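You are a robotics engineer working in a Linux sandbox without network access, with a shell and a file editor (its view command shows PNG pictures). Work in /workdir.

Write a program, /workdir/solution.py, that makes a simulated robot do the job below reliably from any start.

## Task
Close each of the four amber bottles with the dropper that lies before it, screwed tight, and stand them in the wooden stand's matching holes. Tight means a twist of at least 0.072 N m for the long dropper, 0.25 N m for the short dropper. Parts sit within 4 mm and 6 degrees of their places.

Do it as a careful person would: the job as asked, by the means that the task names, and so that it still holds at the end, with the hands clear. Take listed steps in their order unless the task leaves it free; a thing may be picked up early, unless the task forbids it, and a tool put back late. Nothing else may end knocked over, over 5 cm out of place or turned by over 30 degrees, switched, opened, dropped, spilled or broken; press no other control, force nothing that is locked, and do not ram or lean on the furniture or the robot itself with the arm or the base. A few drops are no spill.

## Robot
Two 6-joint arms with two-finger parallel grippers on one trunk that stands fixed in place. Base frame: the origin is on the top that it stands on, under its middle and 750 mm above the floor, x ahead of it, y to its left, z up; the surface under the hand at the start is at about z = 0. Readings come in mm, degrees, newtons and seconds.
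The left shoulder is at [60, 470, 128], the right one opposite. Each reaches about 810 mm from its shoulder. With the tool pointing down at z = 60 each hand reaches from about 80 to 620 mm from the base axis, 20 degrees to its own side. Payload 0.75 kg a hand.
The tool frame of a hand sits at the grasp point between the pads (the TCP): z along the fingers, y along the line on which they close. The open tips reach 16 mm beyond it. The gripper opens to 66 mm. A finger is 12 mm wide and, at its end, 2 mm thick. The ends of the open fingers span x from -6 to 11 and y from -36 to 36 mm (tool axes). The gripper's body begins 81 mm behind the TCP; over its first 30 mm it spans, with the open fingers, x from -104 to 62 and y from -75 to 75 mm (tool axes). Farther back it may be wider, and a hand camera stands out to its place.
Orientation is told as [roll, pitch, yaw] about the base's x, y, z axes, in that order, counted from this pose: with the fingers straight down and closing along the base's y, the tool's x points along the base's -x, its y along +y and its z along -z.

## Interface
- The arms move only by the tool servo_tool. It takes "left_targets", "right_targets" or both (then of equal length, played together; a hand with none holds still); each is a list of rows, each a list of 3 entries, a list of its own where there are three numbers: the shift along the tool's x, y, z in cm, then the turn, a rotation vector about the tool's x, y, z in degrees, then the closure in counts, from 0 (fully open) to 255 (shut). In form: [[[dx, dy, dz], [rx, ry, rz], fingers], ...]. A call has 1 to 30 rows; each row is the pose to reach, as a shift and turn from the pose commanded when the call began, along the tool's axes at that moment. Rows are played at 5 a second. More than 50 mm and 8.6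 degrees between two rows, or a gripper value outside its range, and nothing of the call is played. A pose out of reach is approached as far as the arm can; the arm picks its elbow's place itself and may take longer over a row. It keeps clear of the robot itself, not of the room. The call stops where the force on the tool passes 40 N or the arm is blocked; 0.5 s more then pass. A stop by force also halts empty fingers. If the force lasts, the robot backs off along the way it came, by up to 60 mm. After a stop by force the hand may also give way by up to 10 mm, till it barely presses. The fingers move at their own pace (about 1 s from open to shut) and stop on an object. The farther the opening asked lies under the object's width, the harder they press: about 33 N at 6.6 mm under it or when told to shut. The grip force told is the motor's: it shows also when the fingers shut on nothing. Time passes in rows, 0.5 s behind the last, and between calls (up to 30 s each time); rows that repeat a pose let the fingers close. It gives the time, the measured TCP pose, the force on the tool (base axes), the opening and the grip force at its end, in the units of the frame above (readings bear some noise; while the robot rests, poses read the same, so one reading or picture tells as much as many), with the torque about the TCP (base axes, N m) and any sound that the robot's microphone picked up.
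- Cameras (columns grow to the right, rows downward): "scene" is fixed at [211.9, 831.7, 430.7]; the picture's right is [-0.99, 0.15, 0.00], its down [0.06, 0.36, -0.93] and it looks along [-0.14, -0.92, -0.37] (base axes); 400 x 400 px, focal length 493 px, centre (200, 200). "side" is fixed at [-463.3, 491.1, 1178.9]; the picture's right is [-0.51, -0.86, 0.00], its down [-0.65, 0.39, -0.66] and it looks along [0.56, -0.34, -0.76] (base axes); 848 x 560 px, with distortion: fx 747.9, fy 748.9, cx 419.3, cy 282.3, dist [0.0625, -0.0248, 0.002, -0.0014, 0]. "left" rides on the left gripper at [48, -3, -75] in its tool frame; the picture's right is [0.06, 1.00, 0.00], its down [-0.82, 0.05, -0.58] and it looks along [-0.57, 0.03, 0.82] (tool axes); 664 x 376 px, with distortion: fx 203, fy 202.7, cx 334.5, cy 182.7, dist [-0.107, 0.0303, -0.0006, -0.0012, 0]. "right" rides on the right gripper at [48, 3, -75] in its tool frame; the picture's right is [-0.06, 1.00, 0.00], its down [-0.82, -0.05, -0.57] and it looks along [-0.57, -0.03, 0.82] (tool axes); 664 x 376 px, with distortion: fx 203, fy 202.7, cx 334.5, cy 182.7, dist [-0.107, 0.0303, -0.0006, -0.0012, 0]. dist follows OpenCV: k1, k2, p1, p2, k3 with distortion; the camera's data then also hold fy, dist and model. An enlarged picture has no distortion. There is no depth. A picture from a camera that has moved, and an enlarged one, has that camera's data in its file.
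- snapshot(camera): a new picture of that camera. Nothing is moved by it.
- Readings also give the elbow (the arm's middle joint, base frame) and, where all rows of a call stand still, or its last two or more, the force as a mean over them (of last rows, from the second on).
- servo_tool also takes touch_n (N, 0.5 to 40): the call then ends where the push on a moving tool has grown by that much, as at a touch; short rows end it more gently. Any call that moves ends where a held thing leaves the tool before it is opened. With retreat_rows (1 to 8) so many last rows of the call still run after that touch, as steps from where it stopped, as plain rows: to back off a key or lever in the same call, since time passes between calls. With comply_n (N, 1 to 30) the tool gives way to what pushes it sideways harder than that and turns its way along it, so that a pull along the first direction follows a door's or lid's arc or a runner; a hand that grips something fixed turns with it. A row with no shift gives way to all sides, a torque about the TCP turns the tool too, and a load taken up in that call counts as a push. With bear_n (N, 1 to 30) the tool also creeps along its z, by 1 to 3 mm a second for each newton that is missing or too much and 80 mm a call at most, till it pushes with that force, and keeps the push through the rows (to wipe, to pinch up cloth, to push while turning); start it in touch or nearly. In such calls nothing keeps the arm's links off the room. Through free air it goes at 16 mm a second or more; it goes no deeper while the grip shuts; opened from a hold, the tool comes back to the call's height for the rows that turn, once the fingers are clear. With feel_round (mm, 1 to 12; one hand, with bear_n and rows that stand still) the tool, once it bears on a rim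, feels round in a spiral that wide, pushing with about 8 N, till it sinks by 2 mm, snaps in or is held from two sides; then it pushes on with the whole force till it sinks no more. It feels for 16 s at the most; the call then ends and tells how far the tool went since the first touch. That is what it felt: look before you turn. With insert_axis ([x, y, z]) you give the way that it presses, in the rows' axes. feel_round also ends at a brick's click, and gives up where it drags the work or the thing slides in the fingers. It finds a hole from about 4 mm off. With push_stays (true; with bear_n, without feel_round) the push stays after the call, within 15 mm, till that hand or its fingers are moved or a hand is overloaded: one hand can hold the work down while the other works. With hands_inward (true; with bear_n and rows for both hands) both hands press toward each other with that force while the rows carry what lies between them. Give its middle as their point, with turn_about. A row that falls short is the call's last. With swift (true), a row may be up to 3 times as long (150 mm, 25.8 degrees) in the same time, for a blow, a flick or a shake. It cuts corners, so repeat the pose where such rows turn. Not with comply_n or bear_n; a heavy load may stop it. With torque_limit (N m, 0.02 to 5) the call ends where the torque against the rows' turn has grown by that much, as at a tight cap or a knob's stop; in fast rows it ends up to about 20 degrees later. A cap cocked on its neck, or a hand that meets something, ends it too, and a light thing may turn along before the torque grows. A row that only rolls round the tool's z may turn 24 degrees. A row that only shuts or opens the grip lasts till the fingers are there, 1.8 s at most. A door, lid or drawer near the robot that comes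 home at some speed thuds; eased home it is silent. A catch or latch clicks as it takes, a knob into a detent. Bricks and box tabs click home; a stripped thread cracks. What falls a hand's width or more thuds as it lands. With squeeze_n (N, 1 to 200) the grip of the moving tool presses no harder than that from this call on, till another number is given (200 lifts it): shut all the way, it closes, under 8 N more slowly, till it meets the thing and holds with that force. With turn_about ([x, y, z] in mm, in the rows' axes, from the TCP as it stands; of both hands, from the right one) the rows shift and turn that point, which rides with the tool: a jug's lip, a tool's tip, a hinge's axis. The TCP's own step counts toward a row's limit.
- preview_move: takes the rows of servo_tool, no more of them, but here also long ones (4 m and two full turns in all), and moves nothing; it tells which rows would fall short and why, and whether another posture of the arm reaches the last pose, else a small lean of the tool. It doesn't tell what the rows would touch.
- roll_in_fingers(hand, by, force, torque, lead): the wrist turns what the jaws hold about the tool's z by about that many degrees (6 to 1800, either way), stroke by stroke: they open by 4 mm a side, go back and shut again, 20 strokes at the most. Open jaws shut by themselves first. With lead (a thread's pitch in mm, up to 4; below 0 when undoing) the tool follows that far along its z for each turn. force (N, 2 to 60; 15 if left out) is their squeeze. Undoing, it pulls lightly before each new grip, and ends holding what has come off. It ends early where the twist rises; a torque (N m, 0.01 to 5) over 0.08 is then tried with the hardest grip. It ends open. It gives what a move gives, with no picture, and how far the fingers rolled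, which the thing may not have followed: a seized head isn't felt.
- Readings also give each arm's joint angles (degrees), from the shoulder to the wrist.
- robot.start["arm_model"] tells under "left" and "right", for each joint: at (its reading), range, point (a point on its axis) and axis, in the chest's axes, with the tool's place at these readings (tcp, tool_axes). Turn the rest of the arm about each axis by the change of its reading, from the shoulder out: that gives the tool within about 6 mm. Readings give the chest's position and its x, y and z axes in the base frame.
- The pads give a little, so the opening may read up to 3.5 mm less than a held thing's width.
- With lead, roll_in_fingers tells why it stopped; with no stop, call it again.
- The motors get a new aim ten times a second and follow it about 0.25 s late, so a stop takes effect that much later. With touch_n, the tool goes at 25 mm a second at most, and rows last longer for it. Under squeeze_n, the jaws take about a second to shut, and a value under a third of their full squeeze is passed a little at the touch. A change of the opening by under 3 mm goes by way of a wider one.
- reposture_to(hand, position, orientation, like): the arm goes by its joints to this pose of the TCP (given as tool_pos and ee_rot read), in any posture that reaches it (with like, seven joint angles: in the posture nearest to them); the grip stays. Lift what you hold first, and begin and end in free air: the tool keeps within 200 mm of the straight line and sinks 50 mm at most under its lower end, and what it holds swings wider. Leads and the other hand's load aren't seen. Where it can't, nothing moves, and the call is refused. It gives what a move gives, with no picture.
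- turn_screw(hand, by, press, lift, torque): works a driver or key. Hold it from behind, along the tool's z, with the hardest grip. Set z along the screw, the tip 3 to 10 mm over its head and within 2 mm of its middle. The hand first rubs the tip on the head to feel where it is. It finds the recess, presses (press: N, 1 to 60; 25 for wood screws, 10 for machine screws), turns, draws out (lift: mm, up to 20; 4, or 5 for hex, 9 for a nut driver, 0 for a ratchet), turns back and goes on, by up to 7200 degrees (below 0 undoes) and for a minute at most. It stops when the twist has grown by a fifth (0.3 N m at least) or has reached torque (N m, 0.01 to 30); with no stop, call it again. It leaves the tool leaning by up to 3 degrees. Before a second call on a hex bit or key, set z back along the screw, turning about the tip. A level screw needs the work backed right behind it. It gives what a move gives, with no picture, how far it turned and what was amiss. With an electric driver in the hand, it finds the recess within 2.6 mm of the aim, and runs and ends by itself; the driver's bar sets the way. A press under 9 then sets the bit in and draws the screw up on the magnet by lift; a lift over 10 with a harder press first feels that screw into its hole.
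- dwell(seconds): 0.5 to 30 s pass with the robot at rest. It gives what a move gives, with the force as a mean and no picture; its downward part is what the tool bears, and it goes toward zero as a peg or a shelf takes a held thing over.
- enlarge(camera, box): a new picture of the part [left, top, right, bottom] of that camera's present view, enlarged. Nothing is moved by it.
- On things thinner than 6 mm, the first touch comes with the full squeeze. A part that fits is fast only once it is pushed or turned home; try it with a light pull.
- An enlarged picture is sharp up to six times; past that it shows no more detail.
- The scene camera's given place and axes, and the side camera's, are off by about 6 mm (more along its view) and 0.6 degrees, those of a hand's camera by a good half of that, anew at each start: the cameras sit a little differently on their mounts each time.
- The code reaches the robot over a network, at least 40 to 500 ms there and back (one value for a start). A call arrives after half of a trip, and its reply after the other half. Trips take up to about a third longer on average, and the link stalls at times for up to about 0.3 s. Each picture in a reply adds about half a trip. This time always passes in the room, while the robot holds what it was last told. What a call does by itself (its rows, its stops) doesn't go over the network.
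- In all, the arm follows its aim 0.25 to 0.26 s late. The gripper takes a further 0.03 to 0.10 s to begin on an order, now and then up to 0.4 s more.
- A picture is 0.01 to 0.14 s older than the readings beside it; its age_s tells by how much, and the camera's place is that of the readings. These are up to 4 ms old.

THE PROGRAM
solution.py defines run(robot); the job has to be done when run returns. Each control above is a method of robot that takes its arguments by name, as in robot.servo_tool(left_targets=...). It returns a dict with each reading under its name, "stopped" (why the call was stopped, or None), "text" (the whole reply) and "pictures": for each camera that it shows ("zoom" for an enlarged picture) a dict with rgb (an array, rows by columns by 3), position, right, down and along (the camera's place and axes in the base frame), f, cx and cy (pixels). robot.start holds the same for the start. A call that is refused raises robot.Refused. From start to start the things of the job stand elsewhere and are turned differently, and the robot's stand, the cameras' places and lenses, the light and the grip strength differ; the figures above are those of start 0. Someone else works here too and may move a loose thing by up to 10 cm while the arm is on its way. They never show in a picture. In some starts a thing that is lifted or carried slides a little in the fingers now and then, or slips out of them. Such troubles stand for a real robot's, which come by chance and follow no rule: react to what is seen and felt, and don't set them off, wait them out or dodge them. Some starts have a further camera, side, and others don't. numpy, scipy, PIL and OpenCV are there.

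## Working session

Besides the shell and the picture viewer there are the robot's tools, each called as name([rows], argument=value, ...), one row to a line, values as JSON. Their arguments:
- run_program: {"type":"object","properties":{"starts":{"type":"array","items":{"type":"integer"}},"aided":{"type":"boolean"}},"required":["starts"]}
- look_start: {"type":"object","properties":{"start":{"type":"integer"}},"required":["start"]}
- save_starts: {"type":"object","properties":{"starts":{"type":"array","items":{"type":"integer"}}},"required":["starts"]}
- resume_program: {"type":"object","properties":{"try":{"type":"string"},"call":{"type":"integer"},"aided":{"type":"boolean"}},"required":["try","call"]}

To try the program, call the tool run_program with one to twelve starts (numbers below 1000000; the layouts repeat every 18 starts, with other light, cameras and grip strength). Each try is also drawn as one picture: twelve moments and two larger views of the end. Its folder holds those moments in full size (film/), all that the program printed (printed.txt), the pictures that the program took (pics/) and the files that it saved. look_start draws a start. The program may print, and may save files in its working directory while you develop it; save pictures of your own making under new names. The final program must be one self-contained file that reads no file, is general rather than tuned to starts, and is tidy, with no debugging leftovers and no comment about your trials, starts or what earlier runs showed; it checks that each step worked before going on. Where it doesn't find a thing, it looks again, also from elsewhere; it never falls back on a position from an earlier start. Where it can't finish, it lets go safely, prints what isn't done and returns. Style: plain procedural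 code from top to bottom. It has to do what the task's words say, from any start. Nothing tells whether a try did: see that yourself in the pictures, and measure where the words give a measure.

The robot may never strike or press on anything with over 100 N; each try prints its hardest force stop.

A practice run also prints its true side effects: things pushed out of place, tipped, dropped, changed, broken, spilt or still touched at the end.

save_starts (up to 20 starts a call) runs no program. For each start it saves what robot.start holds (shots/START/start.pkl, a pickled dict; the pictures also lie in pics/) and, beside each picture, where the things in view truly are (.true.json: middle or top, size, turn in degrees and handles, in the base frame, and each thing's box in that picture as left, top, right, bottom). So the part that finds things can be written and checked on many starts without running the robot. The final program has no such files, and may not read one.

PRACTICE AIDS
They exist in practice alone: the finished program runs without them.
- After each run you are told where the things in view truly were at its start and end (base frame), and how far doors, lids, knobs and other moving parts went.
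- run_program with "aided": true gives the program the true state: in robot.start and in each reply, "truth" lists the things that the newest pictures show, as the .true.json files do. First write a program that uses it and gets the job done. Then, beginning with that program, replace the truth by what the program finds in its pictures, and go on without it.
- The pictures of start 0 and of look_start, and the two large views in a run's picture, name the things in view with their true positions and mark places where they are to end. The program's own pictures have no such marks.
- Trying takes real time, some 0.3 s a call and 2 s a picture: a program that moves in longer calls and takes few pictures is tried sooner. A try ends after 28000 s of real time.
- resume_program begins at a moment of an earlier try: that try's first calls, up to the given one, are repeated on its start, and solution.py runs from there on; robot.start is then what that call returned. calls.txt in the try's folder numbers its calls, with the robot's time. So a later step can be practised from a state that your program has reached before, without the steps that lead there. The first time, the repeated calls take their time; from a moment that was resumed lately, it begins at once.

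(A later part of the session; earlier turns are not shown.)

run_program(starts=[534,516,408], aided=true)

```text
start 534: the program ran to its end; ended at 260 s after 269 calls; force stops 0; side effects: bottle slim is still touched; picture: runs/031_start534/film.png
truly, at the start (base frame, mm): large dropper bottle middle [212.0, 327.0, 56.0], turned -178.0 degrees; slim dropper bottle middle [179.0, 419.0, 29.0], turned 70.0 degrees; squat dropper bottle middle [216.0, 228.0, 28.0], turned -150.0 degrees; squat dropper bottle middle [145.0, 50.0, 28.0], turned 175.0 degrees; long dropper middle [285.0, 408.0, 8.0], turned -96.0 degrees; short dropper middle [290.0, 330.0, 10.0], turned -121.0 degrees; short dropper middle [292.0, 208.0, 10.0], turned -111.0 degrees; short dropper middle [246.0, 38.0, 10.0], turned -73.0 degrees; oil pump middle [512.0, -420.0, 183.0], slid to -0.0 (shut 0.0, open 15.0); small beaker middle [350.0, -450.0, 34.0], turned -60.0 degrees; jojoba pump bottle middle [525.0, -420.0, 80.0], turned -90.0 degrees; small funnel middle [448.0, -553.0, 25.0], turned -50.0 degrees; large beaker middle [540.0, -585.0, 48.0], turned 110.0 degrees; glass stirring rod middle [215.0, -400.0, 3.0], turned -82.0 degrees; perfume cap middle [463.0, 284.0, 159.0], turned -82.0 degrees; wooden bottle stand middle [350.0, -260.0, 12.0], turned -90.0 degrees
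truly, at the end (base frame, mm): large dropper bottle middle [212.0, 327.0, 56.0], turned -178.0 degrees; slim dropper bottle middle [177.0, 419.0, 169.0], turned 70.0 degrees; squat dropper bottle middle [216.0, 228.0, 28.0], turned -150.0 degrees; squat dropper bottle middle [145.0, 50.0, 28.0], turned 175.0 degrees; long dropper middle [285.0, 408.0, 8.0], turned -96.0 degrees; short dropper middle [290.0, 330.0, 10.0], turned -121.0 degrees; short dropper middle [292.0, 208.0, 10.0], turned -111.0 degrees; short dropper middle [246.0, 38.0, 10.0], turned -73.0 degrees; small beaker middle [350.0, -450.0, 34.0], turned -60.0 degrees; glass stirring rod middle [215.0, -400.0, 3.0], turned -82.0 degrees; oil pump middle [512.0, -420.0, 183.0], slid to -0.0 (shut 0.0, open 15.0); wooden bottle stand middle [350.0, -260.0, 12.0], turned -90.0 degrees; perfume cap middle [463.0, 284.0, 159.0], turned -82.0 degrees; perfume bottle middle [463.0, 284.0, 111.0], turned -82.0 degrees; jojoba pump bottle middle [525.0, -420.0, 80.0], turned -90.0 degrees; kitchen scale middle [265.0, -640.0, 9.0], turned -90.0 degrees
truly, parts that move: oil pump slides from 0 (shut) to 15 (open) mm: -0 at the start, -0 to -0 on the way, -0 at the end; organiser lid turns from 0 (shut) to 67 (open) degrees: -0 at the start, -0 to -0 on the way, -0 at the end; swivel mirror turns from 0 (shut) to 180 (open) degrees: 124.1 at the start, 124.1 to 124.1 on the way, 124.1 at the end; organiser top drawer slides from 0 (shut) to 140 (open) mm: 0 at the start, 0 to 0 on the way, 0 at the end; organiser bottom drawer slides from 0 (shut) to 140 (open) mm: 0 at the start, 0 to 0 on the way, 0 at the end
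Trouble: something is in the way of the fingers at the slim bottle.
Trouble: something is in the way of the fingers at the slim bottle.

start 516: the program ran to its end; ended at 199 s after 268 calls; force stops 0; side effects: bottle slim is still touched; picture: runs/031_start516/film.png
truly, at the start (base frame, mm): large dropper bottle middle [212.0, 327.0, 56.0], turned -178.0 degrees; slim dropper bottle middle [179.0, 419.0, 29.0], turned 70.0 degrees; squat dropper bottle middle [216.0, 228.0, 28.0], turned -150.0 degrees; squat dropper bottle middle [145.0, 50.0, 28.0], turned 175.0 degrees; long dropper middle [285.0, 408.0, 8.0], turned -96.0 degrees; short dropper middle [290.0, 330.0, 10.0], turned -121.0 degrees; short dropper middle [292.0, 208.0, 10.0], turned -111.0 degrees; short dropper middle [246.0, 38.0, 10.0], turned -73.0 degrees; oil pump middle [512.0, -420.0, 183.0], slid to -0.0 (shut 0.0, open 15.0); perfume cap middle [463.0, 284.0, 159.0], turned -82.0 degrees; small beaker middle [350.0, -450.0, 34.0], turned -60.0 degrees; jojoba pump bottle middle [525.0, -420.0, 80.0], turned -90.0 degrees; perfume bottle middle [463.0, 284.0, 111.0], turned -82.0 degrees; small funnel middle [448.0, -553.0, 25.0], turned -50.0 degrees; organiser lid middle [493.0, 268.0, 121.0], turned to -0.0 degrees (shut 0.0, open 67.0); swivel mirror middle [546.0, 269.0, 239.0], turned to 124.1 degrees (shut 0.0, open 180.0)
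truly, at the end (base frame, mm): large dropper bottle middle [212.0, 327.0, 56.0], turned -178.0 degrees; slim dropper bottle middle [177.0, 420.0, 163.0], turned 71.0 degrees; squat dropper bottle middle [216.0, 228.0, 28.0], turned -150.0 degrees; squat dropper bottle middle [145.0, 50.0, 28.0], turned 175.0 degrees; long dropper middle [285.0, 408.0, 8.0], turned -96.0 degrees; short dropper middle [290.0, 330.0, 10.0], turned -121.0 degrees; short dropper middle [292.0, 208.0, 10.0], turned -111.0 degrees; short dropper middle [246.0, 38.0, 10.0], turned -73.0 degrees; small beaker middle [350.0, -450.0, 34.0], turned -60.0 degrees; glass stirring rod middle [215.0, -400.0, 3.0], turned -82.0 degrees; oil pump middle [512.0, -420.0, 183.0], slid to -0.0 (shut 0.0, open 15.0); wooden bottle stand middle [350.0, -260.0, 12.0], turned -90.0 degrees; perfume cap middle [463.0, 284.0, 159.0], turned -82.0 degrees; perfume bottle middle [463.0, 284.0, 111.0], turned -82.0 degrees; jojoba pump bottle middle [525.0, -420.0, 80.0], turned -90.0 degrees; kitchen scale middle [265.0, -640.0, 9.0], turned -90.0 degrees
truly, parts that move: oil pump slides from 0 (shut) to 15 (open) mm: -0 at the start, -0 to -0 on the way, -0 at the end; organiser lid turns from 0 (shut) to 67 (open) degrees: -0 at the start, -0 to -0 on the way, -0 at the end; swivel mirror turns from 0 (shut) to 180 (open) degrees: 124.1 at the start, 124.1 to 124.1 on the way, 124.1 at the end; organiser top drawer slides from 0 (shut) to 140 (open) mm: 0 at the start, 0 to 0 on the way, 0 at the end; organiser bottom drawer slides from 0 (shut) to 140 (open) mm: 0 at the start, 0 to 0 on the way, 0 at the end
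Trouble: something is in the way of the fingers at the slim bottle.
Trouble: something is in the way of the fingers at the slim bottle.

start 408: the program ran to its end; ended at 275 s after 304 calls; force stops 0; side effects: bottle slim is still touched; picture: runs/031_start408/film.png
truly, at the start (base frame, mm): large dropper bottle middle [212.0, 327.0, 56.0], turned -178.0 degrees; slim dropper bottle middle [179.0, 419.0, 29.0], turned 70.0 degrees; squat dropper bottle middle [216.0, 228.0, 28.0], turned -150.0 degrees; squat dropper bottle middle [145.0, 50.0, 28.0], turned 175.0 degrees; long dropper middle [285.0, 408.0, 8.0], turned -96.0 degrees; short dropper middle [290.0, 330.0, 10.0], turned -121.0 degrees; short dropper middle [292.0, 208.0, 10.0], turned -111.0 degrees; short dropper middle [246.0, 38.0, 10.0], turned -73.0 degrees; oil pump middle [512.0, -420.0, 183.0], slid to -0.0 (shut 0.0, open 15.0); small beaker middle [350.0, -450.0, 34.0], turned -60.0 degrees; jojoba pump bottle middle [525.0, -420.0, 80.0], turned -90.0 degrees; small funnel middle [448.0, -553.0, 25.0], turned -50.0 degrees; large beaker middle [540.0, -585.0, 48.0], turned 110.0 degrees; perfume cap middle [463.0, 284.0, 159.0], turned -82.0 degrees; glass stirring rod middle [215.0, -400.0, 3.0], turned -82.0 degrees; wooden bottle stand middle [350.0, -260.0, 12.0], turned -90.0 degrees
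truly, at the end (base frame, mm): large dropper bottle middle [212.0, 327.0, 56.0], turned -178.0 degrees; slim dropper bottle middle [181.0, 419.0, 167.0], turned 71.0 degrees; squat dropper bottle middle [216.0, 228.0, 28.0], turned -150.0 degrees; squat dropper bottle middle [145.0, 50.0, 28.0], turned 175.0 degrees; long dropper middle [285.0, 408.0, 8.0], turned -96.0 degrees; short dropper middle [290.0, 330.0, 10.0], turned -121.0 degrees; short dropper middle [292.0, 208.0, 10.0], turned -111.0 degrees; short dropper middle [246.0, 38.0, 10.0], turned -73.0 degrees; small beaker middle [350.0, -450.0, 34.0], turned -60.0 degrees; glass stirring rod middle [215.0, -400.0, 3.0], turned -82.0 degrees; oil pump middle [512.0, -420.0, 183.0], slid to -0.0 (shut 0.0, open 15.0); wooden bottle stand middle [350.0, -260.0, 12.0], turned -90.0 degrees; perfume cap middle [463.0, 284.0, 159.0], turned -82.0 degrees; perfume bottle middle [463.0, 284.0, 111.0], turned -82.0 degrees; jojoba pump bottle middle [525.0, -420.0, 80.0], turned -90.0 degrees; kitchen scale middle [265.0, -640.0, 9.0], turned -90.0 degrees
truly, parts that move: oil pump slides from 0 (shut) to 15 (open) mm: -0 at the start, -0 to -0 on the way, -0 at the end; organiser lid turns from 0 (shut) to 67 (open) degrees: -0 at the start, -0 to -0 on the way, -0 at the end; swivel mirror turns from 0 (shut) to 180 (open) degrees: 124.1 at the start, 124.1 to 124.1 on the way, 124.1 at the end; organiser top drawer slides from 0 (shut) to 140 (open) mm: 0 at the start, 0 to 0 on the way, 0 at the end; organiser bottom drawer slides from 0 (shut) to 140 (open) mm: 0 at the start, 0 to 0 on the way, 0 at the end
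Trouble: something is in the way of the fingers at the slim bottle.
Trouble: something is in the way of the fingers at the slim bottle.
Trouble: something is in the way of the fingers at the slim bottle.
```

```bash
cd /workdir && for s in 534 516 408; do echo "== $s"; grep -E "PLAN|SHORT|pick|TROUBLE|PICKED|sight|at grasp" runs/031_start$s/dbg.txt | cut -c1-520; done; grep preview runs/031_start534/dbg.txt | cut -c1-260 | sed 's/^\[[0-9]* [0-9]*s\]//' | sort | uniq -c | sort -rn | head -5
```

```text
== 534
[76 126s] PLAN left -45 0 15.37 [0, 0, 0, 0, 0] [-23.4 -26.4 144.5  -0.   62.   45. ]
[81 126s] PLAN left 45 0 15.2 [0, 0, 0, 0, 0] [-23.4 -26.4 144.5   0.   62.  -45. ]
[86 126s] PLAN left -30 0 14.55 [0, 0, 0, 0, 0] [-23.4 -26.4 144.5  -0.   62.   30. ]
[91 126s] PLAN left 135 0 14.47 [0, 0, 0, 0, 0] [ -23.4  -26.4  144.5    0.    62.  -135. ]
[96 126s] PLAN left 30 0 14.37 [0, 0, 0, 0, 0] [-23.4 -26.4 144.5   0.   62.  -30. ]
[101 126s] PLAN left -135 0 14.3 [0, 0, 0, 0, 0] [-23.4 -26.4 144.5  -0.   62.  135. ]
[106 126s] PLAN left -120 20 13.8 [0, 0, 0, 0, 0] [ -2.7 -12.3 138.8 -13.4  69.7 147.1]
[111 126s] PLAN left 0 0 13.35 [1, 1, 1, 0, 0] [-23.4 -26.4 144.5  -0.   62.    0. ]
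[116 126s] PLAN left -135 10 12.66 [0, 0, 0, 0, 0] [-13.9 -18.5 140.8  -6.3  66.  147.5]
[121 126s] PLAN left -105 30 12.45 [0, 0, 0, 0, 0] [  9.6  -7.3 138.8 -20.5  72.9 148.4]
[126 126s] PLAN left -120 30 12.3 [0, 0, 0, 0, 0] [  3.2  -3.9 135.8 -16.6  74.5 154.9]
[131 126s] PLAN left -135 30 12.15 [0, 0, 0, 0, 0] [ -3.3  -1.3 133.3 -12.5  75.9 161.2]
[136 126s] PLAN left -135 20 12.11 [0, 0, 0, 0, 0] [ -7.6  -9.9 137.1 -10.2  70.8 155.7]
[141 126s] PLAN left -120 10 11.21 [0, 0, 0, 0, 0] [-11.3 -20.1 141.8  -8.2  65.3 136. ]
[146 126s] PLAN left -150 20 10.68 [1, 1, 1, 0, 0] [-12.8  -8.3 135.7  -6.9  71.6 163.9]
[151 126s] PLAN left -15 0 9.78 [0, 0, 0, 0, 0] [-23.4 -26.4 144.5  -0.   62.   15. ]
[156 126s] PLAN left 15 0 9.78 [1, 1, 1, 0, 0] [-23.4 -26.4 144.5   0.   62.  -15. ]
[161 126s] PLAN left -150 10 7.42 [1, 1, 0, 0, 0] [-16.9 -17.3 140.1  -4.3  66.5 158.5]
[166 126s] PLAN left -105 20 6.87 [0, 0, 0, 0, 0] [  1.8 -15.4 141.  -16.3  68.4 138.1]
[171 126s] PLAN left 105 20 6.73 [0, 0, 0, 0, 0] [ -48.6  -15.4  141.    16.3   68.4 -138.1]
[176 126s] PLAN left 135 10 3.44 [0, 0, 0, 0, 0] [ -32.9  -18.5  140.8    6.3   66.  -147.5]
[181 126s] PLAN left 105 30 2.92 [0, 0, 0, 0, 0] [ -56.4   -7.3  138.8   20.5   72.9 -148.4]
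[189 126s] pick left slim 0 0 13.35
[193 165s] sight slim 0.71 [0.3 0.2 0.2] <slim  err [-0.3 -0.  -0.1] tilt 0.2/0>
[195 168s] SHORT 26.51 [178.7 418.9  85.4] [158.3 426.7 100.4] clock: 168.3 | left_tool_pos: [160.8, 427.3, 101.3] | left_ee_rot: [0.9, -0.3, -25.8] | left_contact_force: [-1.0, 0.1, 2.3] | left_torque: [0.08, 0.19, 0.01] | left_gripper_width: 37.9 | left_grasp_force: 0.1 | left_joint angles: [24.6, -47.9, 0.0, 151.9, -0.9, 75.8, -1.0] | left_elbow: [-107.7, 545.6, 374.8] | left hand out of reach, approached as far as the arm can: row 1 (row 1: the arm would meet the robot's body; short by 9.0 mm and 0.0 degrees) |
[196 169s] SHORT 26.23 [178.7 418.9  85.4] [158.1 426.7  99.6] clock: 169.3 | left_tool_pos: [160.6, 427.3, 100.5] | left_ee_rot: [0.9, -0.1, -25.8] | left_contact_force: [-1.7, 1.0, 2.2] | left_torque: [0.12, 0.23, 0.0] | left_gripper_width: 37.9 | left_grasp_force: 0.0 | left_joint angles: [24.6, -47.7, 0.0, 151.9, -0.9, 75.8, -1.0] | left_elbow: [-104.2, 546.0, 374.7] | left hand out of reach, approached as far as the arm can: row 1 (row 1: the arm would meet the robot's body; short by 26.0 mm and 0.0 degrees) |
[197 170s] SHORT 26.23 [178.7 418.9  85.4] [158.1 426.7  99.6] clock: 170.3 | left_tool_pos: [160.6, 427.3, 100.5] | left_ee_rot: [0.9, -0.1, -25.8] | left_contact_force: [-0.5, 1.4, 1.9] | left_torque: [0.08, 0.21, 0.03] | left_gripper_width: 37.9 | left_grasp_force: 0.1 | left_joint angles: [24.6, -47.7, 0.0, 151.9, -0.9, 75.7, -1.0] | left_elbow: [-104.2, 546.0, 374.7] | left hand out of reach, approached as far as the arm can: row 1 (row 1: the arm would meet the robot's body; short by 27.0 mm and 1.0 degrees) 
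[198 171s] SHORT 26.18 [178.7 418.9  85.4] [158.1 426.7  99.5] clock: 171.3 | left_tool_pos: [160.6, 427.3, 100.4] | left_ee_rot: [0.9, -0.1, -25.8] | left_contact_force: [-0.5, 0.6, 2.9] | left_torque: [0.04, 0.16, -0.01] | left_gripper_width: 37.9 | left_grasp_force: 0.0 | left_joint angles: [24.6, -47.6, 0.0, 151.9, -0.9, 75.7, -1.0] | left_elbow: [-104.2, 546.0, 374.7] | left hand out of reach, approached as far as the arm can: row 1 (row 1: the arm would meet the robot's body; short by 28.0 mm and 1.0 degrees)
[199 172s] SHORT 43.67 [178.7 418.9  61.7] [158.1 426.7  99.4] clock: 172.2 | left_tool_pos: [160.6, 427.3, 100.3] | left_ee_rot: [0.9, -0.1, -25.8] | left_contact_force: [-1.5, 1.1, 1.9] | left_torque: [0.05, 0.15, 0.01] | left_gripper_width: 37.9 | left_grasp_force: 0.1 | left_joint angles: [24.6, -47.6, 0.0, 151.9, -0.9, 75.7, -1.0] | left_elbow: [-104.2, 546.0, 374.7] | left hand out of reach, approached as far as the arm can: row 1 (row 1: the arm would meet the robot's body; short by 11.0 mm and 1.0 degrees) 
[200 173s] SHORT 43.67 [178.7 418.9  61.7] [158.1 426.7  99.4] clock: 173.2 | left_tool_pos: [160.6, 427.3, 100.3] | left_ee_rot: [0.9, -0.1, -25.8] | left_contact_force: [-1.1, 1.3, 1.6] | left_torque: [0.04, 0.16, 0.0] | left_gripper_width: 37.9 | left_grasp_force: 0.1 | left_joint angles: [24.6, -47.6, 0.0, 151.9, -0.9, 75.7, -1.0] | left_elbow: [-104.2, 546.0, 374.7] | left hand out of reach, approached as far as the arm can: row 1 (row 1: the arm would meet the robot's body; short by 9.0 mm and 0.0 degrees) | 
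[200 173s] TROUBLE something is in the way of the fingers at the slim bottle
[222 192s] pick left slim -135 30 12.15
[226 204s] sight slim 0.8 [-2.8 -0.1  0.4] <slim  err [-3.5 -0.1  0.1] tilt 0.1/0>
[228 207s] SHORT 15.46 [180.1 420.8  84.3] [181.5 419.6  99.6] clock: 206.7 | left_tool_pos: [182.9, 420.9, 99.1] | left_ee_rot: [0.7, -29.1, -161.4] | left_contact_force: [0.0, 0.4, 3.2] | left_torque: [0.05, 0.2, -0.05] | left_gripper_width: 38.0 | left_grasp_force: 0.0 | left_joint angles: [4.2, -18.9, 0.0, 140.6, 11.5, 85.3, -160.8] | left_elbow: [17.4, 474.3, 430.4] | left hand out of reach, approached as far as the arm can: row 1 (row 1: the arm would meet the robot's body; short by 16.0 mm and 0.0 degrees) |
[229 208s] SHORT 15.35 [180.1 420.8  84.3] [181.4 419.6  99.5] clock: 207.7 | left_tool_pos: [182.8, 420.9, 99.0] | left_ee_rot: [0.7, -29.1, -161.4] | left_contact_force: [0.5, -0.3, 3.2] | left_torque: [0.02, 0.2, -0.06] | left_gripper_width: 38.0 | left_grasp_force: 0.1 | left_joint angles: [4.2, -18.9, 0.0, 140.6, 11.5, 85.2, -160.8] | left_elbow: [17.4, 474.3, 430.4] | left hand out of reach, approached as far as the arm can: row 1 (row 1: the arm would meet the robot's body; short by 15.0 mm and 0.0 degrees) 
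[230 209s] SHORT 15.25 [180.1 420.8  84.3] [181.3 419.6  99.4] clock: 208.7 | left_tool_pos: [182.7, 420.9, 98.9] | left_ee_rot: [0.7, -29.1, -161.4] | left_contact_force: [0.0, -0.2, 2.9] | left_torque: [0.04, 0.23, -0.06] | left_gripper_width: 38.0 | left_grasp_force: 0.1 | left_joint angles: [4.2, -18.9, 0.0, 140.6, 11.5, 85.2, -160.8] | left_elbow: [17.4, 474.3, 430.4] | left hand out of reach, approached as far as the arm can: row 1 (row 1: the arm would meet the robot's body; short by 16.0 mm and 0.0 degrees)
[231 210s] SHORT 15.14 [180.1 420.8  84.3] [181.2 419.6  99.3] clock: 209.7 | left_tool_pos: [182.6, 420.9, 98.8] | left_ee_rot: [0.7, -29.1, -161.4] | left_contact_force: [0.3, 0.1, 2.5] | left_torque: [0.01, 0.18, -0.01] | left_gripper_width: 38.0 | left_grasp_force: 0.1 | left_joint angles: [4.2, -18.9, 0.0, 140.6, 11.5, 85.2, -160.8] | left_elbow: [17.5, 472.5, 430.3] | left hand out of reach, approached as far as the arm can: row 1 (row 1: the arm would meet the robot's body; short by 15.0 mm and 0.0 degrees) 
[232 211s] SHORT 38.68 [180.1 420.8  60.6] [181.1 419.6  99.2] clock: 210.6 | left_tool_pos: [182.5, 420.9, 98.7] | left_ee_rot: [0.7, -29.1, -161.4] | left_contact_force: [-0.8, -0.1, 3.1] | left_torque: [0.03, 0.23, -0.05] | left_gripper_width: 38.0 | left_grasp_force: 0.1 | left_joint angles: [4.2, -18.8, 0.0, 140.7, 11.5, 85.2, -160.8] | left_elbow: [17.5, 472.5, 430.3] | left hand out of reach, approached as far as the arm can: row 1 (row 1: the arm would meet the robot's body; short by 10.0 mm and 0.0 degrees
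[233 212s] SHORT 38.58 [180.1 420.8  60.6] [181.1 419.6  99.1] clock: 211.6 | left_tool_pos: [182.5, 420.9, 98.6] | left_ee_rot: [0.7, -29.2, -161.4] | left_contact_force: [0.5, 0.3, 3.7] | left_torque: [-0.01, 0.19, -0.06] | left_gripper_width: 38.0 | left_grasp_force: 0.1 | left_joint angles: [4.2, -18.8, 0.0, 140.7, 11.5, 85.2, -160.8] | left_elbow: [17.5, 472.5, 430.3] | left hand out of reach, approached as far as the arm can: row 1 (row 1: the arm would meet the robot's body; short by 10.0 mm and 0.0 degrees)
[233 212s] TROUBLE something is in the way of the fingers at the slim bottle
[239 222s] SHORT 5.57 [ 248.8 -402.3  330. ] [ 253.  -401.2  326.6] clock: 222.4 | left_tool_pos: [183.7, 423.2, 209.2] | left_ee_rot: [0.5, -28.5, -160.9] | left_contact_force: [0.7, -0.6, -2.3] | left_mean force: [0.69, -0.05, -2.78] | left_torque: [0.07, -0.14, -0.01] | left_gripper_width: 38.0 | left_grasp_force: 0.0 | left_joint angles: [3.8, -27.2, 0.0, 124.3, 11.8, 108.9, -155.9] | left_elbow: [-21.5, 477.6, 421.3] | right_tool_pos: [253.9, -409.7, 325.5] | right_ee_rot: [-3.4, 0.9, 20.2] | right_contact_for
[257 234s] pick left slim -150 20 10.95
[261 247s] sight slim 0.73 [-3.2  0.2  0.4] <slim  err [-3.6  0.2  0.1] tilt 0.1/0>
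[267 256s] at grasp [-0.4 -0.7  1.1] <slim  err [-3.6  0.2  0.1] tilt 0.1/0>
[269 260s] PICKED <slim  err [-3.9  0.3 -1.3] tilt 1.3/2>
== 516
[76 108s] PLAN left -45 0 15.28 [0, 0, 0, 0, 0] [-23.3 -26.5 144.4  -0.   62.   45. ]
[81 108s] PLAN left -30 0 14.45 [0, 0, 0, 0, 0] [-23.3 -26.5 144.4  -0.   62.   30. ]
[86 108s] PLAN left 135 0 14.08 [0, 0, 0, 0, 0] [ -23.3  -26.5  144.4    0.    62.  -135. ]
[91 108s] PLAN left 45 0 14.03 [0, 0, 0, 0, 0] [-23.3 -26.5 144.4   0.   62.  -45. ]
[96 108s] PLAN left -120 20 13.8 [0, 0, 0, 0, 0] [ -2.6 -12.4 138.8 -13.3  69.8 147.1]
[101 108s] PLAN left 30 0 13.69 [0, 0, 0, 0, 0] [-23.3 -26.5 144.4   0.   62.  -30. ]
[106 108s] PLAN left 0 0 13.24 [1, 1, 1, 0, 0] [-23.3 -26.5 144.4  -0.   62.    0. ]
[111 108s] PLAN left -135 0 13.13 [0, 0, 0, 0, 0] [-23.3 -26.5 144.4  -0.   62.  135. ]
[116 108s] PLAN left -135 10 12.58 [0, 0, 0, 0, 0] [-13.8 -18.5 140.8  -6.3  66.1 147.5]
[121 108s] PLAN left -105 30 12.45 [0, 0, 0, 0, 0] [  9.7  -7.4 138.8 -20.5  72.9 148.3]
[126 108s] PLAN left -120 30 12.3 [0, 0, 0, 0, 0] [  3.3  -3.9 135.8 -16.6  74.5 154.8]
[131 108s] PLAN left -135 30 12.15 [0, 0, 0, 0, 0] [ -3.2  -1.3 133.3 -12.5  76.  161.2]
[136 108s] PLAN left -135 20 11.44 [0, 0, 0, 0, 0] [ -7.5 -10.  137.  -10.2  70.9 155.7]
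[141 108s] PLAN left -120 10 11.11 [0, 0, 0, 0, 0] [-11.2 -20.1 141.8  -8.1  65.4 136. ]
[146 108s] PLAN left -150 20 10.25 [1, 1, 1, 0, 0] [-12.7  -8.3 135.7  -6.9  71.7 163.9]
[151 108s] PLAN left -15 0 9.67 [0, 0, 0, 0, 0] [-23.3 -26.5 144.4  -0.   62.   15. ]
[156 108s] PLAN left 15 0 9.67 [1, 1, 1, 0, 0] [-23.3 -26.5 144.4   0.   62.  -15. ]
[161 108s] PLAN left -105 20 6.77 [0, 0, 0, 0, 0] [  1.9 -15.5 141.  -16.3  68.5 138.1]
[166 108s] PLAN left -150 10 6.69 [1, 1, 0, 0, 0] [-16.8 -17.4 140.1  -4.3  66.6 158.5]
[171 108s] PLAN left 105 20 5.76 [0, 0, 0, 0, 0] [ -48.5  -15.5  141.    16.3   68.5 -138.1]
[176 108s] PLAN left 135 10 2.27 [0, 0, 0, 0, 0] [ -32.8  -18.5  140.8    6.3   66.1 -147.5]
[181 108s] PLAN left 105 30 2.25 [0, 0, 0, 0, 0] [ -56.4   -7.4  138.8   20.5   72.9 -148.3]
[188 108s] pick left slim 0 0 13.24
[192 121s] sight slim 0.76 [ 0.7  0.4 -0.3] <slim  err [-0.1  0.2 -0.5] tilt 0.3/0>
[194 124s] SHORT 27.48 [178.9 419.1  85. ] [158.3 427.6 101. ] clock: 123.5 | left_tool_pos: [161.3, 428.0, 102.5] | left_ee_rot: [0.9, -0.7, -26.1] | left_contact_force: [-1.4, 0.4, 1.7] | left_torque: [0.11, 0.17, 0.04] | left_gripper_width: 38.1 | left_grasp_force: 0.0 | left_joint angles: [24.0, -48.4, 0.0, 151.8, -0.9, 75.9, -1.9] | left_elbow: [-108.6, 545.5, 373.4] | left hand out of reach, approached as far as the arm can: row 1 (row 1: the arm would meet the robot's body; short by 9.0 mm and 1.0 degrees) |
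[195 124s] SHORT 26.33 [178.9 419.1  85. ] [159.3 427.6 100.3] clock: 124.3 | left_tool_pos: [162.3, 428.0, 101.8] | left_ee_rot: [0.9, -0.7, -26.0] | left_contact_force: [-0.9, 0.7, 2.0] | left_torque: [0.1, 0.19, -0.02] | left_gripper_width: 38.1 | left_grasp_force: 0.0 | left_joint angles: [23.8, -48.0, 0.0, 151.8, -0.9, 75.6, -2.0] | left_elbow: [-107.1, 544.4, 373.3] | left hand out of reach, approached as far as the arm can: row 1 (row 1: the arm would meet the robot's body; short by 27.0 mm and 0.0 degrees) 
[196 125s] SHORT 26.4 [178.9 419.1  85. ] [159.2 427.6 100.3] clock: 125.1 | left_tool_pos: [162.2, 428.0, 101.8] | left_ee_rot: [0.9, -0.7, -26.0] | left_contact_force: [-0.5, 0.1, 3.3] | left_torque: [0.15, 0.16, -0.04] | left_gripper_width: 38.1 | left_grasp_force: 0.1 | left_joint angles: [23.8, -48.0, 0.0, 151.8, -0.9, 75.6, -2.0] | left_elbow: [-107.1, 544.4, 373.3] | left hand out of reach, approached as far as the arm can: row 1 (row 1: the arm would meet the robot's body; short by 27.0 mm and 0.0 degrees) 
[197 126s] SHORT 26.34 [178.9 419.1  85. ] [159.2 427.6 100.2] clock: 125.9 | left_tool_pos: [162.2, 428.0, 101.7] | left_ee_rot: [0.9, -0.7, -26.0] | left_contact_force: [-1.4, 0.6, 3.0] | left_torque: [0.13, 0.15, 0.01] | left_gripper_width: 38.1 | left_grasp_force: 0.1 | left_joint angles: [23.8, -48.0, 0.0, 151.8, -0.9, 75.6, -2.0] | left_elbow: [-107.1, 544.4, 373.3] | left hand out of reach, approached as far as the arm can: row 1 (row 1: the arm would meet the robot's body; short by 27.0 mm and 0.0 degrees) 
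[198 127s] SHORT 44.41 [178.9 419.1  61.3] [159.2 427.6 100.1] clock: 126.7 | left_tool_pos: [162.2, 428.0, 101.6] | left_ee_rot: [0.9, -0.7, -26.0] | left_contact_force: [-1.4, 0.9, 1.6] | left_torque: [0.16, 0.18, -0.01] | left_gripper_width: 38.1 | left_grasp_force: 0.0 | left_joint angles: [23.8, -48.0, 0.0, 151.8, -0.9, 75.6, -2.0] | left_elbow: [-107.1, 544.4, 373.3] | left hand out of reach, approached as far as the arm can: row 1 (row 1: the arm would meet the robot's body; short by 11.0 mm and 1.0 degrees)
[199 127s] SHORT 44.37 [178.9 419.1  61.3] [159.1 427.6 100. ] clock: 127.4 | left_tool_pos: [162.1, 428.0, 101.5] | left_ee_rot: [0.9, -0.6, -26.0] | left_contact_force: [-1.2, 1.4, 1.8] | left_torque: [0.13, 0.15, -0.02] | left_gripper_width: 38.1 | left_grasp_force: 0.2 | left_joint angles: [23.8, -48.0, 0.0, 151.9, -0.9, 75.5, -2.0] | left_elbow: [-107.1, 544.4, 373.3] | left hand out of reach, approached as far as the arm can: row 1 (row 1: the arm would meet the robot's body; short by 9.0 mm and 0.0 degrees) 
[199 127s] TROUBLE something is in the way of the fingers at the slim bottle
[221 144s] pick left slim -135 30 12.15
[225 152s] sight slim 0.66 [-3.4 -1.   0.3] <slim  err [-4.3 -0.7 -0. ] tilt 0.1/0>
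[227 155s] SHORT 15.03 [179.3 420.2  84.2] [181.1 420.4  99.1] clock: 154.6 | left_tool_pos: [183.2, 421.7, 98.6] | left_ee_rot: [0.4, -29.8, -160.9] | left_contact_force: [1.3, 0.6, 3.0] | left_torque: [-0.02, 0.2, -0.02] | left_gripper_width: 37.9 | left_grasp_force: 0.0 | left_joint angles: [3.9, -18.2, 0.0, 140.3, 11.5, 85.6, -160.7] | left_elbow: [24.0, 474.2, 431.3] | left hand out of reach, approached as far as the arm can: row 1 (row 1: the arm would meet the robot's body; short by 16.0 mm and 0.0 degrees) 
< truncated lines 82-84 >
...les: [3.9, -18.2, 0.0, 140.4, 11.5, 85.5, -160.7] | left_elbow: [24.0, 474.2, 431.3] | left hand out of reach, approached as far as the arm can: row 1 (row 1: the arm would meet the robot's body; short by 15.0 mm and 1.0 degrees) | 
[231 158s] SHORT 38.34 [179.3 420.2  60.5] [180.8 420.4  98.8] clock: 157.7 | left_tool_pos: [182.9, 421.7, 98.3] | left_ee_rot: [0.3, -29.8, -160.9] | left_contact_force: [-0.4, 0.9, 2.3] | left_torque: [0.02, 0.19, 0.01] | left_gripper_width: 37.9 | left_grasp_force: 0.1 | left_joint angles: [3.9, -18.2, 0.0, 140.4, 11.5, 85.5, -160.7] | left_elbow: [24.0, 474.2, 431.3] | left hand out of reach, approached as far as the arm can: row 1 (row 1: the arm would meet the robot's body; short by 10.0 mm and 0.0 degrees) 
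[232 158s] SHORT 38.24 [179.3 420.2  60.5] [180.7 420.4  98.7] clock: 158.4 | left_tool_pos: [182.8, 421.7, 98.2] | left_ee_rot: [0.3, -29.8, -160.9] | left_contact_force: [0.9, 0.3, 1.4] | left_torque: [-0.03, 0.17, -0.01] | left_gripper_width: 37.9 | left_grasp_force: 0.1 | left_joint angles: [3.9, -18.2, 0.0, 140.4, 11.5, 85.5, -160.7] | left_elbow: [24.0, 474.2, 431.3] | left hand out of reach, approached as far as the arm can: row 1 (row 1: the arm would meet the robot's body; short by 9.0 mm and 0.0 degrees) 
[232 158s] TROUBLE something is in the way of the fingers at the slim bottle
[256 179s] pick left slim -150 20 10.64
[260 188s] sight slim 0.73 [-3.2 -0.3  0.4] <slim  err [-4.1  0.   0.2] tilt 0.1/0>
[266 196s] at grasp [ 0.5  0.5 -1.2] <slim  err [-4.1  0.   0.2] tilt 0.1/0>
[268 199s] PICKED <slim  err [-4.3 -0.2 -0.3] tilt 0.6/1>
== 408
[76 120s] PLAN left -45 0 15.92 [0, 0, 0, 0, 0] [-23.4 -26.3 144.3  -0.   61.9  45. ]
[81 120s] PLAN left 45 0 15.92 [0, 0, 0, 0, 0] [-23.4 -26.3 144.3   0.   61.9 -45. ]
[86 120s] PLAN left -30 0 15.18 [0, 0, 0, 0, 0] [-23.4 -26.3 144.3  -0.   61.9  30. ]
[91 120s] PLAN left 135 0 15.02 [0, 0, 0, 0, 0] [ -23.4  -26.3  144.3    0.    61.9 -135. ]
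[96 120s] PLAN left -135 0 15.02 [0, 0, 0, 0, 0] [-23.4 -26.3 144.3  -0.   61.9 135. ]
[101 120s] PLAN left 30 0 14.03 [0, 0, 0, 0, 0] [-23.4 -26.3 144.3   0.   61.9 -30. ]
[106 120s] PLAN left 0 0 13.98 [1, 1, 1, 0, 0] [-23.4 -26.3 144.3   0.   61.9  -0. ]
[111 120s] PLAN left -120 20 13.8 [0, 0, 0, 0, 0] [ -2.8 -12.2 138.7 -13.4  69.7 147.1]
[116 120s] PLAN left -135 10 13.17 [0, 0, 0, 0, 0] [-14.  -18.3 140.7  -6.4  66.  147.4]
[121 120s] PLAN left -105 30 12.45 [0, 0, 0, 0, 0] [  9.5  -7.2 138.7 -20.5  72.9 148.3]
[126 120s] PLAN left -120 30 12.3 [0, 0, 0, 0, 0] [  3.2  -3.8 135.7 -16.6  74.5 154.8]
[131 120s] PLAN left -135 30 12.15 [0, 0, 0, 0, 0] [ -3.4  -1.2 133.2 -12.6  75.9 161.1]
[136 120s] PLAN left -120 10 11.77 [0, 0, 0, 0, 0] [-11.3 -19.9 141.7  -8.2  65.3 135.9]
[141 120s] PLAN left -135 20 11.77 [0, 0, 0, 0, 0] [ -7.7  -9.8 136.9 -10.2  70.8 155.6]
[146 120s] PLAN left 15 0 10.43 [1, 1, 1, 0, 0] [-23.4 -26.3 144.3   0.   61.9 -15. ]
[151 120s] PLAN left -15 0 10.43 [0, 0, 0, 0, 0] [-23.4 -26.3 144.3  -0.   61.9  15. ]
[156 120s] PLAN left -150 20 10.31 [1, 1, 1, 0, 0] [-12.8  -8.2 135.6  -6.9  71.6 163.9]
[161 120s] PLAN left 105 20 7.45 [0, 0, 0, 0, 0] [ -48.5  -15.3  140.9   16.3   68.4 -138. ]
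[166 120s] PLAN left -105 20 7.44 [0, 0, 0, 0, 0] [  1.7 -15.3 140.9 -16.3  68.4 138. ]
[171 120s] PLAN left -150 10 7.43 [1, 1, 1, 0, 0] [-16.9 -17.2 139.9  -4.3  66.5 158.5]
[176 120s] PLAN left 135 10 4.46 [0, 0, 0, 0, 0] [ -32.8  -18.3  140.7    6.4   66.  -147.4]
[181 120s] PLAN left -90 0 2.71 [0, 0, 0, 0, 0] [-23.4 -26.3 144.3  -0.   61.9  90. ]
[188 120s] pick left slim 0 0 13.98
[192 150s] sight slim 0.77 [ 0.9 -0.1 -0.2] <slim  err [ 0.7 -0.5 -0.4] tilt 0.2/0>
[194 153s] SHORT 25.49 [179.7 418.4  85.1] [160.7 426.3 100.2] clock: 153.2 | left_tool_pos: [163.6, 426.7, 101.7] | left_ee_rot: [0.6, 0.0, -26.1] | left_contact_force: [0.3, -0.1, 2.0] | left_torque: [0.05, 0.22, 0.0] | left_gripper_width: 38.0 | left_grasp_force: 0.0 | left_joint angles: [23.6, -46.8, 0.0, 151.3, -0.6, 75.5, -2.4] | left_elbow: [-103.6, 541.1, 374.9] | left hand out of reach, approached as far as the arm can: row 1 (row 1: the arm would meet the robot's body; short by 7.0 mm and 0.0 degrees) | r
[195 154s] SHORT 25.21 [179.7 418.4  85.1] [160.8 426.2  99.9] clock: 154.2 | left_tool_pos: [163.7, 426.6, 101.4] | left_ee_rot: [0.6, 0.0, -26.1] | left_contact_force: [-0.6, -0.3, 4.3] | left_torque: [0.07, 0.25, 0.03] | left_gripper_width: 38.0 | left_grasp_force: 0.1 | left_joint angles: [23.6, -46.8, 0.0, 151.4, -0.6, 75.4, -2.4] | left_elbow: [-103.6, 541.1, 374.9] | left hand out of reach, approached as far as the arm can: row 1 (row 1: the arm would meet the robot's body; short by 26.0 mm and 0.0 degrees) 
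[196 155s] SHORT 25.18 [179.7 418.4  85.1] [160.8 426.3  99.8] clock: 155.1 | left_tool_pos: [163.7, 426.7, 101.3] | left_ee_rot: [0.6, 0.0, -26.1] | left_contact_force: [-1.7, -0.2, 4.2] | left_torque: [0.08, 0.19, 0.04] | left_gripper_width: 38.0 | left_grasp_force: 0.1 | left_joint angles: [23.6, -46.8, 0.0, 151.4, -0.6, 75.4, -2.4] | left_elbow: [-103.6, 541.1, 374.9] | left hand out of reach, approached as far as the arm can: row 1 (row 1: the arm would meet the robot's body; short by 25.0 mm and 0.0 degrees) 
[197 156s] SHORT 25.2 [179.7 418.4  85.1] [160.7 426.3  99.7] clock: 156.0 | left_tool_pos: [163.6, 426.7, 101.2] | left_ee_rot: [0.6, 0.1, -26.1] | left_contact_force: [-1.5, -0.5, 3.0] | left_torque: [0.05, 0.21, 0.02] | left_gripper_width: 38.0 | left_grasp_force: 0.0 | left_joint angles: [23.6, -46.8, 0.0, 151.4, -0.6, 75.4, -2.4] | left_elbow: [-103.6, 541.1, 374.9] | left hand out of reach, approached as far as the arm can: row 1 (row 1: the arm would meet the robot's body; short by 26.0 mm and 0.0 degrees) |
[198 157s] SHORT 43.64 [179.7 418.4  61.4] [160.6 426.6  99.8] clock: 156.9 | left_tool_pos: [163.5, 427.0, 101.3] | left_ee_rot: [0.6, 0.1, -26.1] | left_contact_force: [-0.6, 0.5, 2.4] | left_torque: [0.08, 0.19, 0.0] | left_gripper_width: 38.0 | left_grasp_force: 0.1 | left_joint angles: [23.6, -46.8, 0.0, 151.4, -0.6, 75.4, -2.4] | left_elbow: [-103.6, 541.1, 374.9] | left hand out of reach, approached as far as the arm can: row 1 (row 1: the arm would meet the robot's body; short by 9.0 mm and 0.0 degrees) | r
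[199 158s] SHORT 43.62 [179.7 418.4  61.4] [160.5 426.7  99.7] clock: 157.8 | left_tool_pos: [163.4, 427.1, 101.2] | left_ee_rot: [0.6, 0.1, -26.1] | left_contact_force: [-0.4, 0.4, 2.4] | left_torque: [0.03, 0.22, 0.05] | left_gripper_width: 38.0 | left_grasp_force: 0.0 | left_joint angles: [23.6, -46.8, 0.0, 151.5, -0.6, 75.4, -2.4] | left_elbow: [-103.6, 541.1, 374.9] | left hand out of reach, approached as far as the arm can: row 1 (row 1: the arm would meet the robot's body; short by 9.0 mm and 0.0 degrees) | 
[199 158s] TROUBLE something is in the way of the fingers at the slim bottle
[221 176s] pick left slim -135 30 12.15
[225 186s] sight slim 0.73 [-3.4 -0.5  1.2] <slim  err [-3.8 -1.1  1. ] tilt 0.3/0>
[227 189s] SHORT 13.44 [179.7 419.8  85.2] [181.6 420.6  98.4] clock: 189.3 | left_tool_pos: [183.9, 421.8, 98.1] | left_ee_rot: [0.4, -29.9, -161.4] | left_contact_force: [1.1, 0.4, 2.2] | left_torque: [0.0, 0.24, 0.01] | left_gripper_width: 38.1 | left_grasp_force: 0.1 | left_joint angles: [4.0, -17.8, 0.0, 140.2, 11.5, 85.5, -161.1] | left_elbow: [24.5, 471.7, 428.8] | left hand out of reach, approached as far as the arm can: row 1 (row 1: the arm would meet the robot's body; short by 13.0 mm and 0.0 degrees) | 
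[228 190s] SHORT 13.23 [179.7 419.8  85.2] [181.5 420.6  98.2] clock: 190.2 | left_tool_pos: [183.8, 421.8, 97.9] | left_ee_rot: [0.4, -29.9, -161.4] | left_contact_force: [-0.1, -0.1, 1.9] | left_torque: [0.01, 0.2, -0.05] | left_gripper_width: 38.1 | left_grasp_force: 0.1 | left_joint angles: [4.0, -17.8, 0.0, 140.2, 11.5, 85.5, -161.1] | left_elbow: [24.5, 471.7, 428.8] | left hand out of reach, approached as far as the arm can: row 1 (row 1: the arm would meet the robot's body; short by 13.0 mm and 0.0 degrees)
[229 191s] SHORT 13.12 [179.7 419.8  85.2] [181.4 420.6  98.1] clock: 191.1 | left_tool_pos: [183.7, 421.8, 97.8] | left_ee_rot: [0.4, -29.9, -161.4] | left_contact_force: [0.0, -0.2, 3.1] | left_torque: [-0.04, 0.24, -0.02] | left_gripper_width: 38.1 | left_grasp_force: 0.1 | left_joint angles: [4.0, -17.8, 0.0, 140.2, 11.5, 85.5, -161.1] | left_elbow: [24.5, 471.7, 428.8] | left hand out of reach, approached as far as the arm can: row 1 (row 1: the arm would meet the robot's body; short by 13.0 mm and 0.0 degrees
[230 192s] SHORT 13.1 [179.7 419.8  85.2] [181.3 420.6  98.1] clock: 192.1 | left_tool_pos: [183.6, 421.8, 97.8] | left_ee_rot: [0.4, -29.9, -161.4] | left_contact_force: [0.6, 0.0, 2.0] | left_torque: [-0.01, 0.19, -0.01] | left_gripper_width: 38.1 | left_grasp_force: 0.1 | left_joint angles: [4.0, -17.8, 0.0, 140.3, 11.4, 85.5, -161.1] | left_elbow: [24.5, 471.7, 428.8] | left hand out of reach, approached as far as the arm can: row 1 (row 1: the arm would meet the robot's body; short by 13.0 mm and 0.0 degrees) 
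[231 193s] SHORT 36.63 [179.7 419.8  61.5] [181.4 420.6  98. ] clock: 192.9 | left_tool_pos: [183.6, 421.8, 97.7] | left_ee_rot: [0.4, -30.0, -161.3] | left_contact_force: [-0.6, -0.6, 2.5] | left_torque: [0.0, 0.14, 0.0] | left_gripper_width: 38.1 | left_grasp_force: 0.2 | left_joint angles: [4.0, -17.8, 0.0, 140.3, 11.4, 85.5, -161.1] | left_elbow: [24.5, 471.7, 428.8] | left hand out of reach, approached as far as the arm can: row 1 (row 1: the arm would meet the robot's body; short by 9.0 mm and 0.0 degrees) | 
[232 194s] SHORT 36.53 [179.7 419.8  61.5] [181.3 420.6  97.9] clock: 193.9 | left_tool_pos: [183.5, 421.8, 97.6] | left_ee_rot: [0.4, -30.0, -161.3] | left_contact_force: [-0.5, -1.2, 2.6] | left_torque: [0.02, 0.16, -0.02] | left_gripper_width: 38.1 | left_grasp_force: 0.0 | left_joint angles: [4.0, -17.8, 0.0, 140.3, 11.4, 85.4, -161.1] | left_elbow: [24.5, 471.7, 428.8] | left hand out of reach, approached as far as the arm can: row 1 (row 1: the arm would meet the robot's body; short by 9.0 mm and 0.0 degrees)
[232 194s] TROUBLE something is in the way of the fingers at the slim bottle
[256 216s] pick left slim 15 0 10.62
[260 225s] sight slim 0.76 [ 1.   0.7 -0.4] <slim  err [ 0.7  0.  -0.7] tilt 0.1/0>
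[262 228s] SHORT 27.52 [179.8 419.   84.8] [157.3 422.  100.5] clock: 228.2 | left_tool_pos: [160.2, 422.3, 102.0] | left_ee_rot: [0.6, -0.4, -11.2] | left_contact_force: [-1.1, -0.6, 3.2] | left_torque: [0.09, 0.2, 0.02] | left_gripper_width: 37.9 | left_grasp_force: 0.1 | left_joint angles: [26.7, -47.5, 0.0, 151.5, -0.7, 75.7, 15.6] | left_elbow: [-103.0, 549.7, 376.6] | left hand out of reach, approached as far as the arm can: row 1 (row 1: the arm would meet the robot's body; short by 8.0 mm and 1.0 degrees) |
[263 229s] SHORT 27.46 [179.8 419.   84.8] [157.3 422.  100.4] clock: 229.1 | left_tool_pos: [160.2, 422.3, 101.9] | left_ee_rot: [0.6, -0.4, -11.2] | left_contact_force: [-1.5, 0.7, 2.5] | left_torque: [0.12, 0.2, 0.0] | left_gripper_width: 37.9 | left_grasp_force: 0.0 | left_joint angles: [26.7, -47.5, 0.0, 151.6, -0.7, 75.7, 15.6] | left_elbow: [-101.5, 550.5, 374.8] | left hand out of reach, approached as far as the arm can: row 1 (row 1: the arm would meet the robot's body; short by 28.0 mm and 0.0 degrees) | 
[264 230s] SHORT 27.49 [179.8 419.   84.8] [157.2 422.1 100.3] clock: 230.0 | left_tool_pos: [160.1, 422.3, 101.8] | left_ee_rot: [0.6, -0.4, -11.2] | left_contact_force: [-2.0, 0.4, 2.2] | left_torque: [0.15, 0.16, 0.0] | left_gripper_width: 37.9 | left_grasp_force: 0.0 | left_joint angles: [26.7, -47.5, 0.0, 151.6, -0.7, 75.7, 15.6] | left_elbow: [-101.5, 550.5, 374.8] | left hand out of reach, approached as far as the arm can: row 1 (row 1: the arm would meet the robot's body; short by 28.0 mm and 0.0 degrees) |
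[265 231s] SHORT 27.43 [179.8 419.   84.8] [157.2 422.1 100.2] clock: 230.9 | left_tool_pos: [160.1, 422.3, 101.7] | left_ee_rot: [0.6, -0.4, -11.2] | left_contact_force: [-2.2, 0.1, 2.4] | left_torque: [0.11, 0.15, 0.0] | left_gripper_width: 37.9 | left_grasp_force: 0.0 | left_joint angles: [26.7, -47.5, 0.0, 151.6, -0.7, 75.7, 15.6] | left_elbow: [-101.5, 550.5, 374.8] | left hand out of reach, approached as far as the arm can: row 1 (row 1: the arm would meet the robot's body; short by 28.0 mm and 0.0 degrees) |
[266 232s] SHORT 45.09 [179.8 419.   61.1] [157.2 422.1 100.1] clock: 231.8 | left_tool_pos: [160.1, 422.3, 101.6] | left_ee_rot: [0.6, -0.4, -11.2] | left_contact_force: [-1.3, 0.1, 1.6] | left_torque: [0.07, 0.14, -0.01] | left_gripper_width: 37.9 | left_grasp_force: 0.1 | left_joint angles: [26.7, -47.4, 0.0, 151.6, -0.7, 75.7, 15.6] | left_elbow: [-101.5, 550.5, 374.8] | left hand out of reach, approached as far as the arm can: row 1 (row 1: the arm would meet the robot's body; short by 11.0 mm and 1.0 degrees)
[267 233s] SHORT 45.01 [179.8 419.   61.1] [157.2 422.1 100. ] clock: 232.8 | left_tool_pos: [160.1, 422.4, 101.5] | left_ee_rot: [0.6, -0.4, -11.2] | left_contact_force: [-1.9, 0.2, 1.9] | left_torque: [0.09, 0.14, 0.02] | left_gripper_width: 37.9 | left_grasp_force: 0.1 | left_joint angles: [26.7, -47.4, 0.0, 151.6, -0.7, 75.7, 15.6] | left_elbow: [-101.5, 550.5, 374.8] | left hand out of reach, approached as far as the arm can: row 1 (row 1: the arm would meet the robot's body; short by 9.0 mm and 0.0 degrees) |
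[267 233s] TROUBLE something is in the way of the fingers at the slim bottle
[292 251s] pick left slim -150 20 9.98
[296 262s] sight slim 0.71 [-3.3 -0.1  1.2] <slim  err [-4.  -0.5  0.9] tilt 0.2/0>
[302 271s] at grasp [-0.3  0.3  1.5] <slim  err [-4.  -0.5  0.9] tilt 0.2/0>
[304 275s] PICKED <slim  err [-4.7  0.5 -0.2] tilt 0.9/1>
     12  preview left hand would fall short: row 9, 10 (row 9: the arm would meet the robot's body; short by 14.0 mm and 0.0 degrees; no clear posture reaches the last pose from here)
      8  preview left hand would fall short: row 9, 10 (row 9: the arm would meet the robot's body; short by 15.0 mm and 0.0 degrees; no clear posture reaches the last pose from here)
      7  preview left hand would fall short: row 9, 10 (row 9: the arm would meet the robot's body; short by 12.0 mm and 0.0 degrees; no clear posture reaches the last pose from here)
      6  preview left hand would fall short: row 9, 10 (row 9: the arm would meet the robot's body; short by 16.0 mm and 0.0 degrees; no clear posture reaches the last pose from here)
      6  preview left hand would fall short: row 9, 10 (row 9: the arm would meet the robot's body; short by 13.0 mm and 0.0 degrees; no clear posture reaches the last pose from here)
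```

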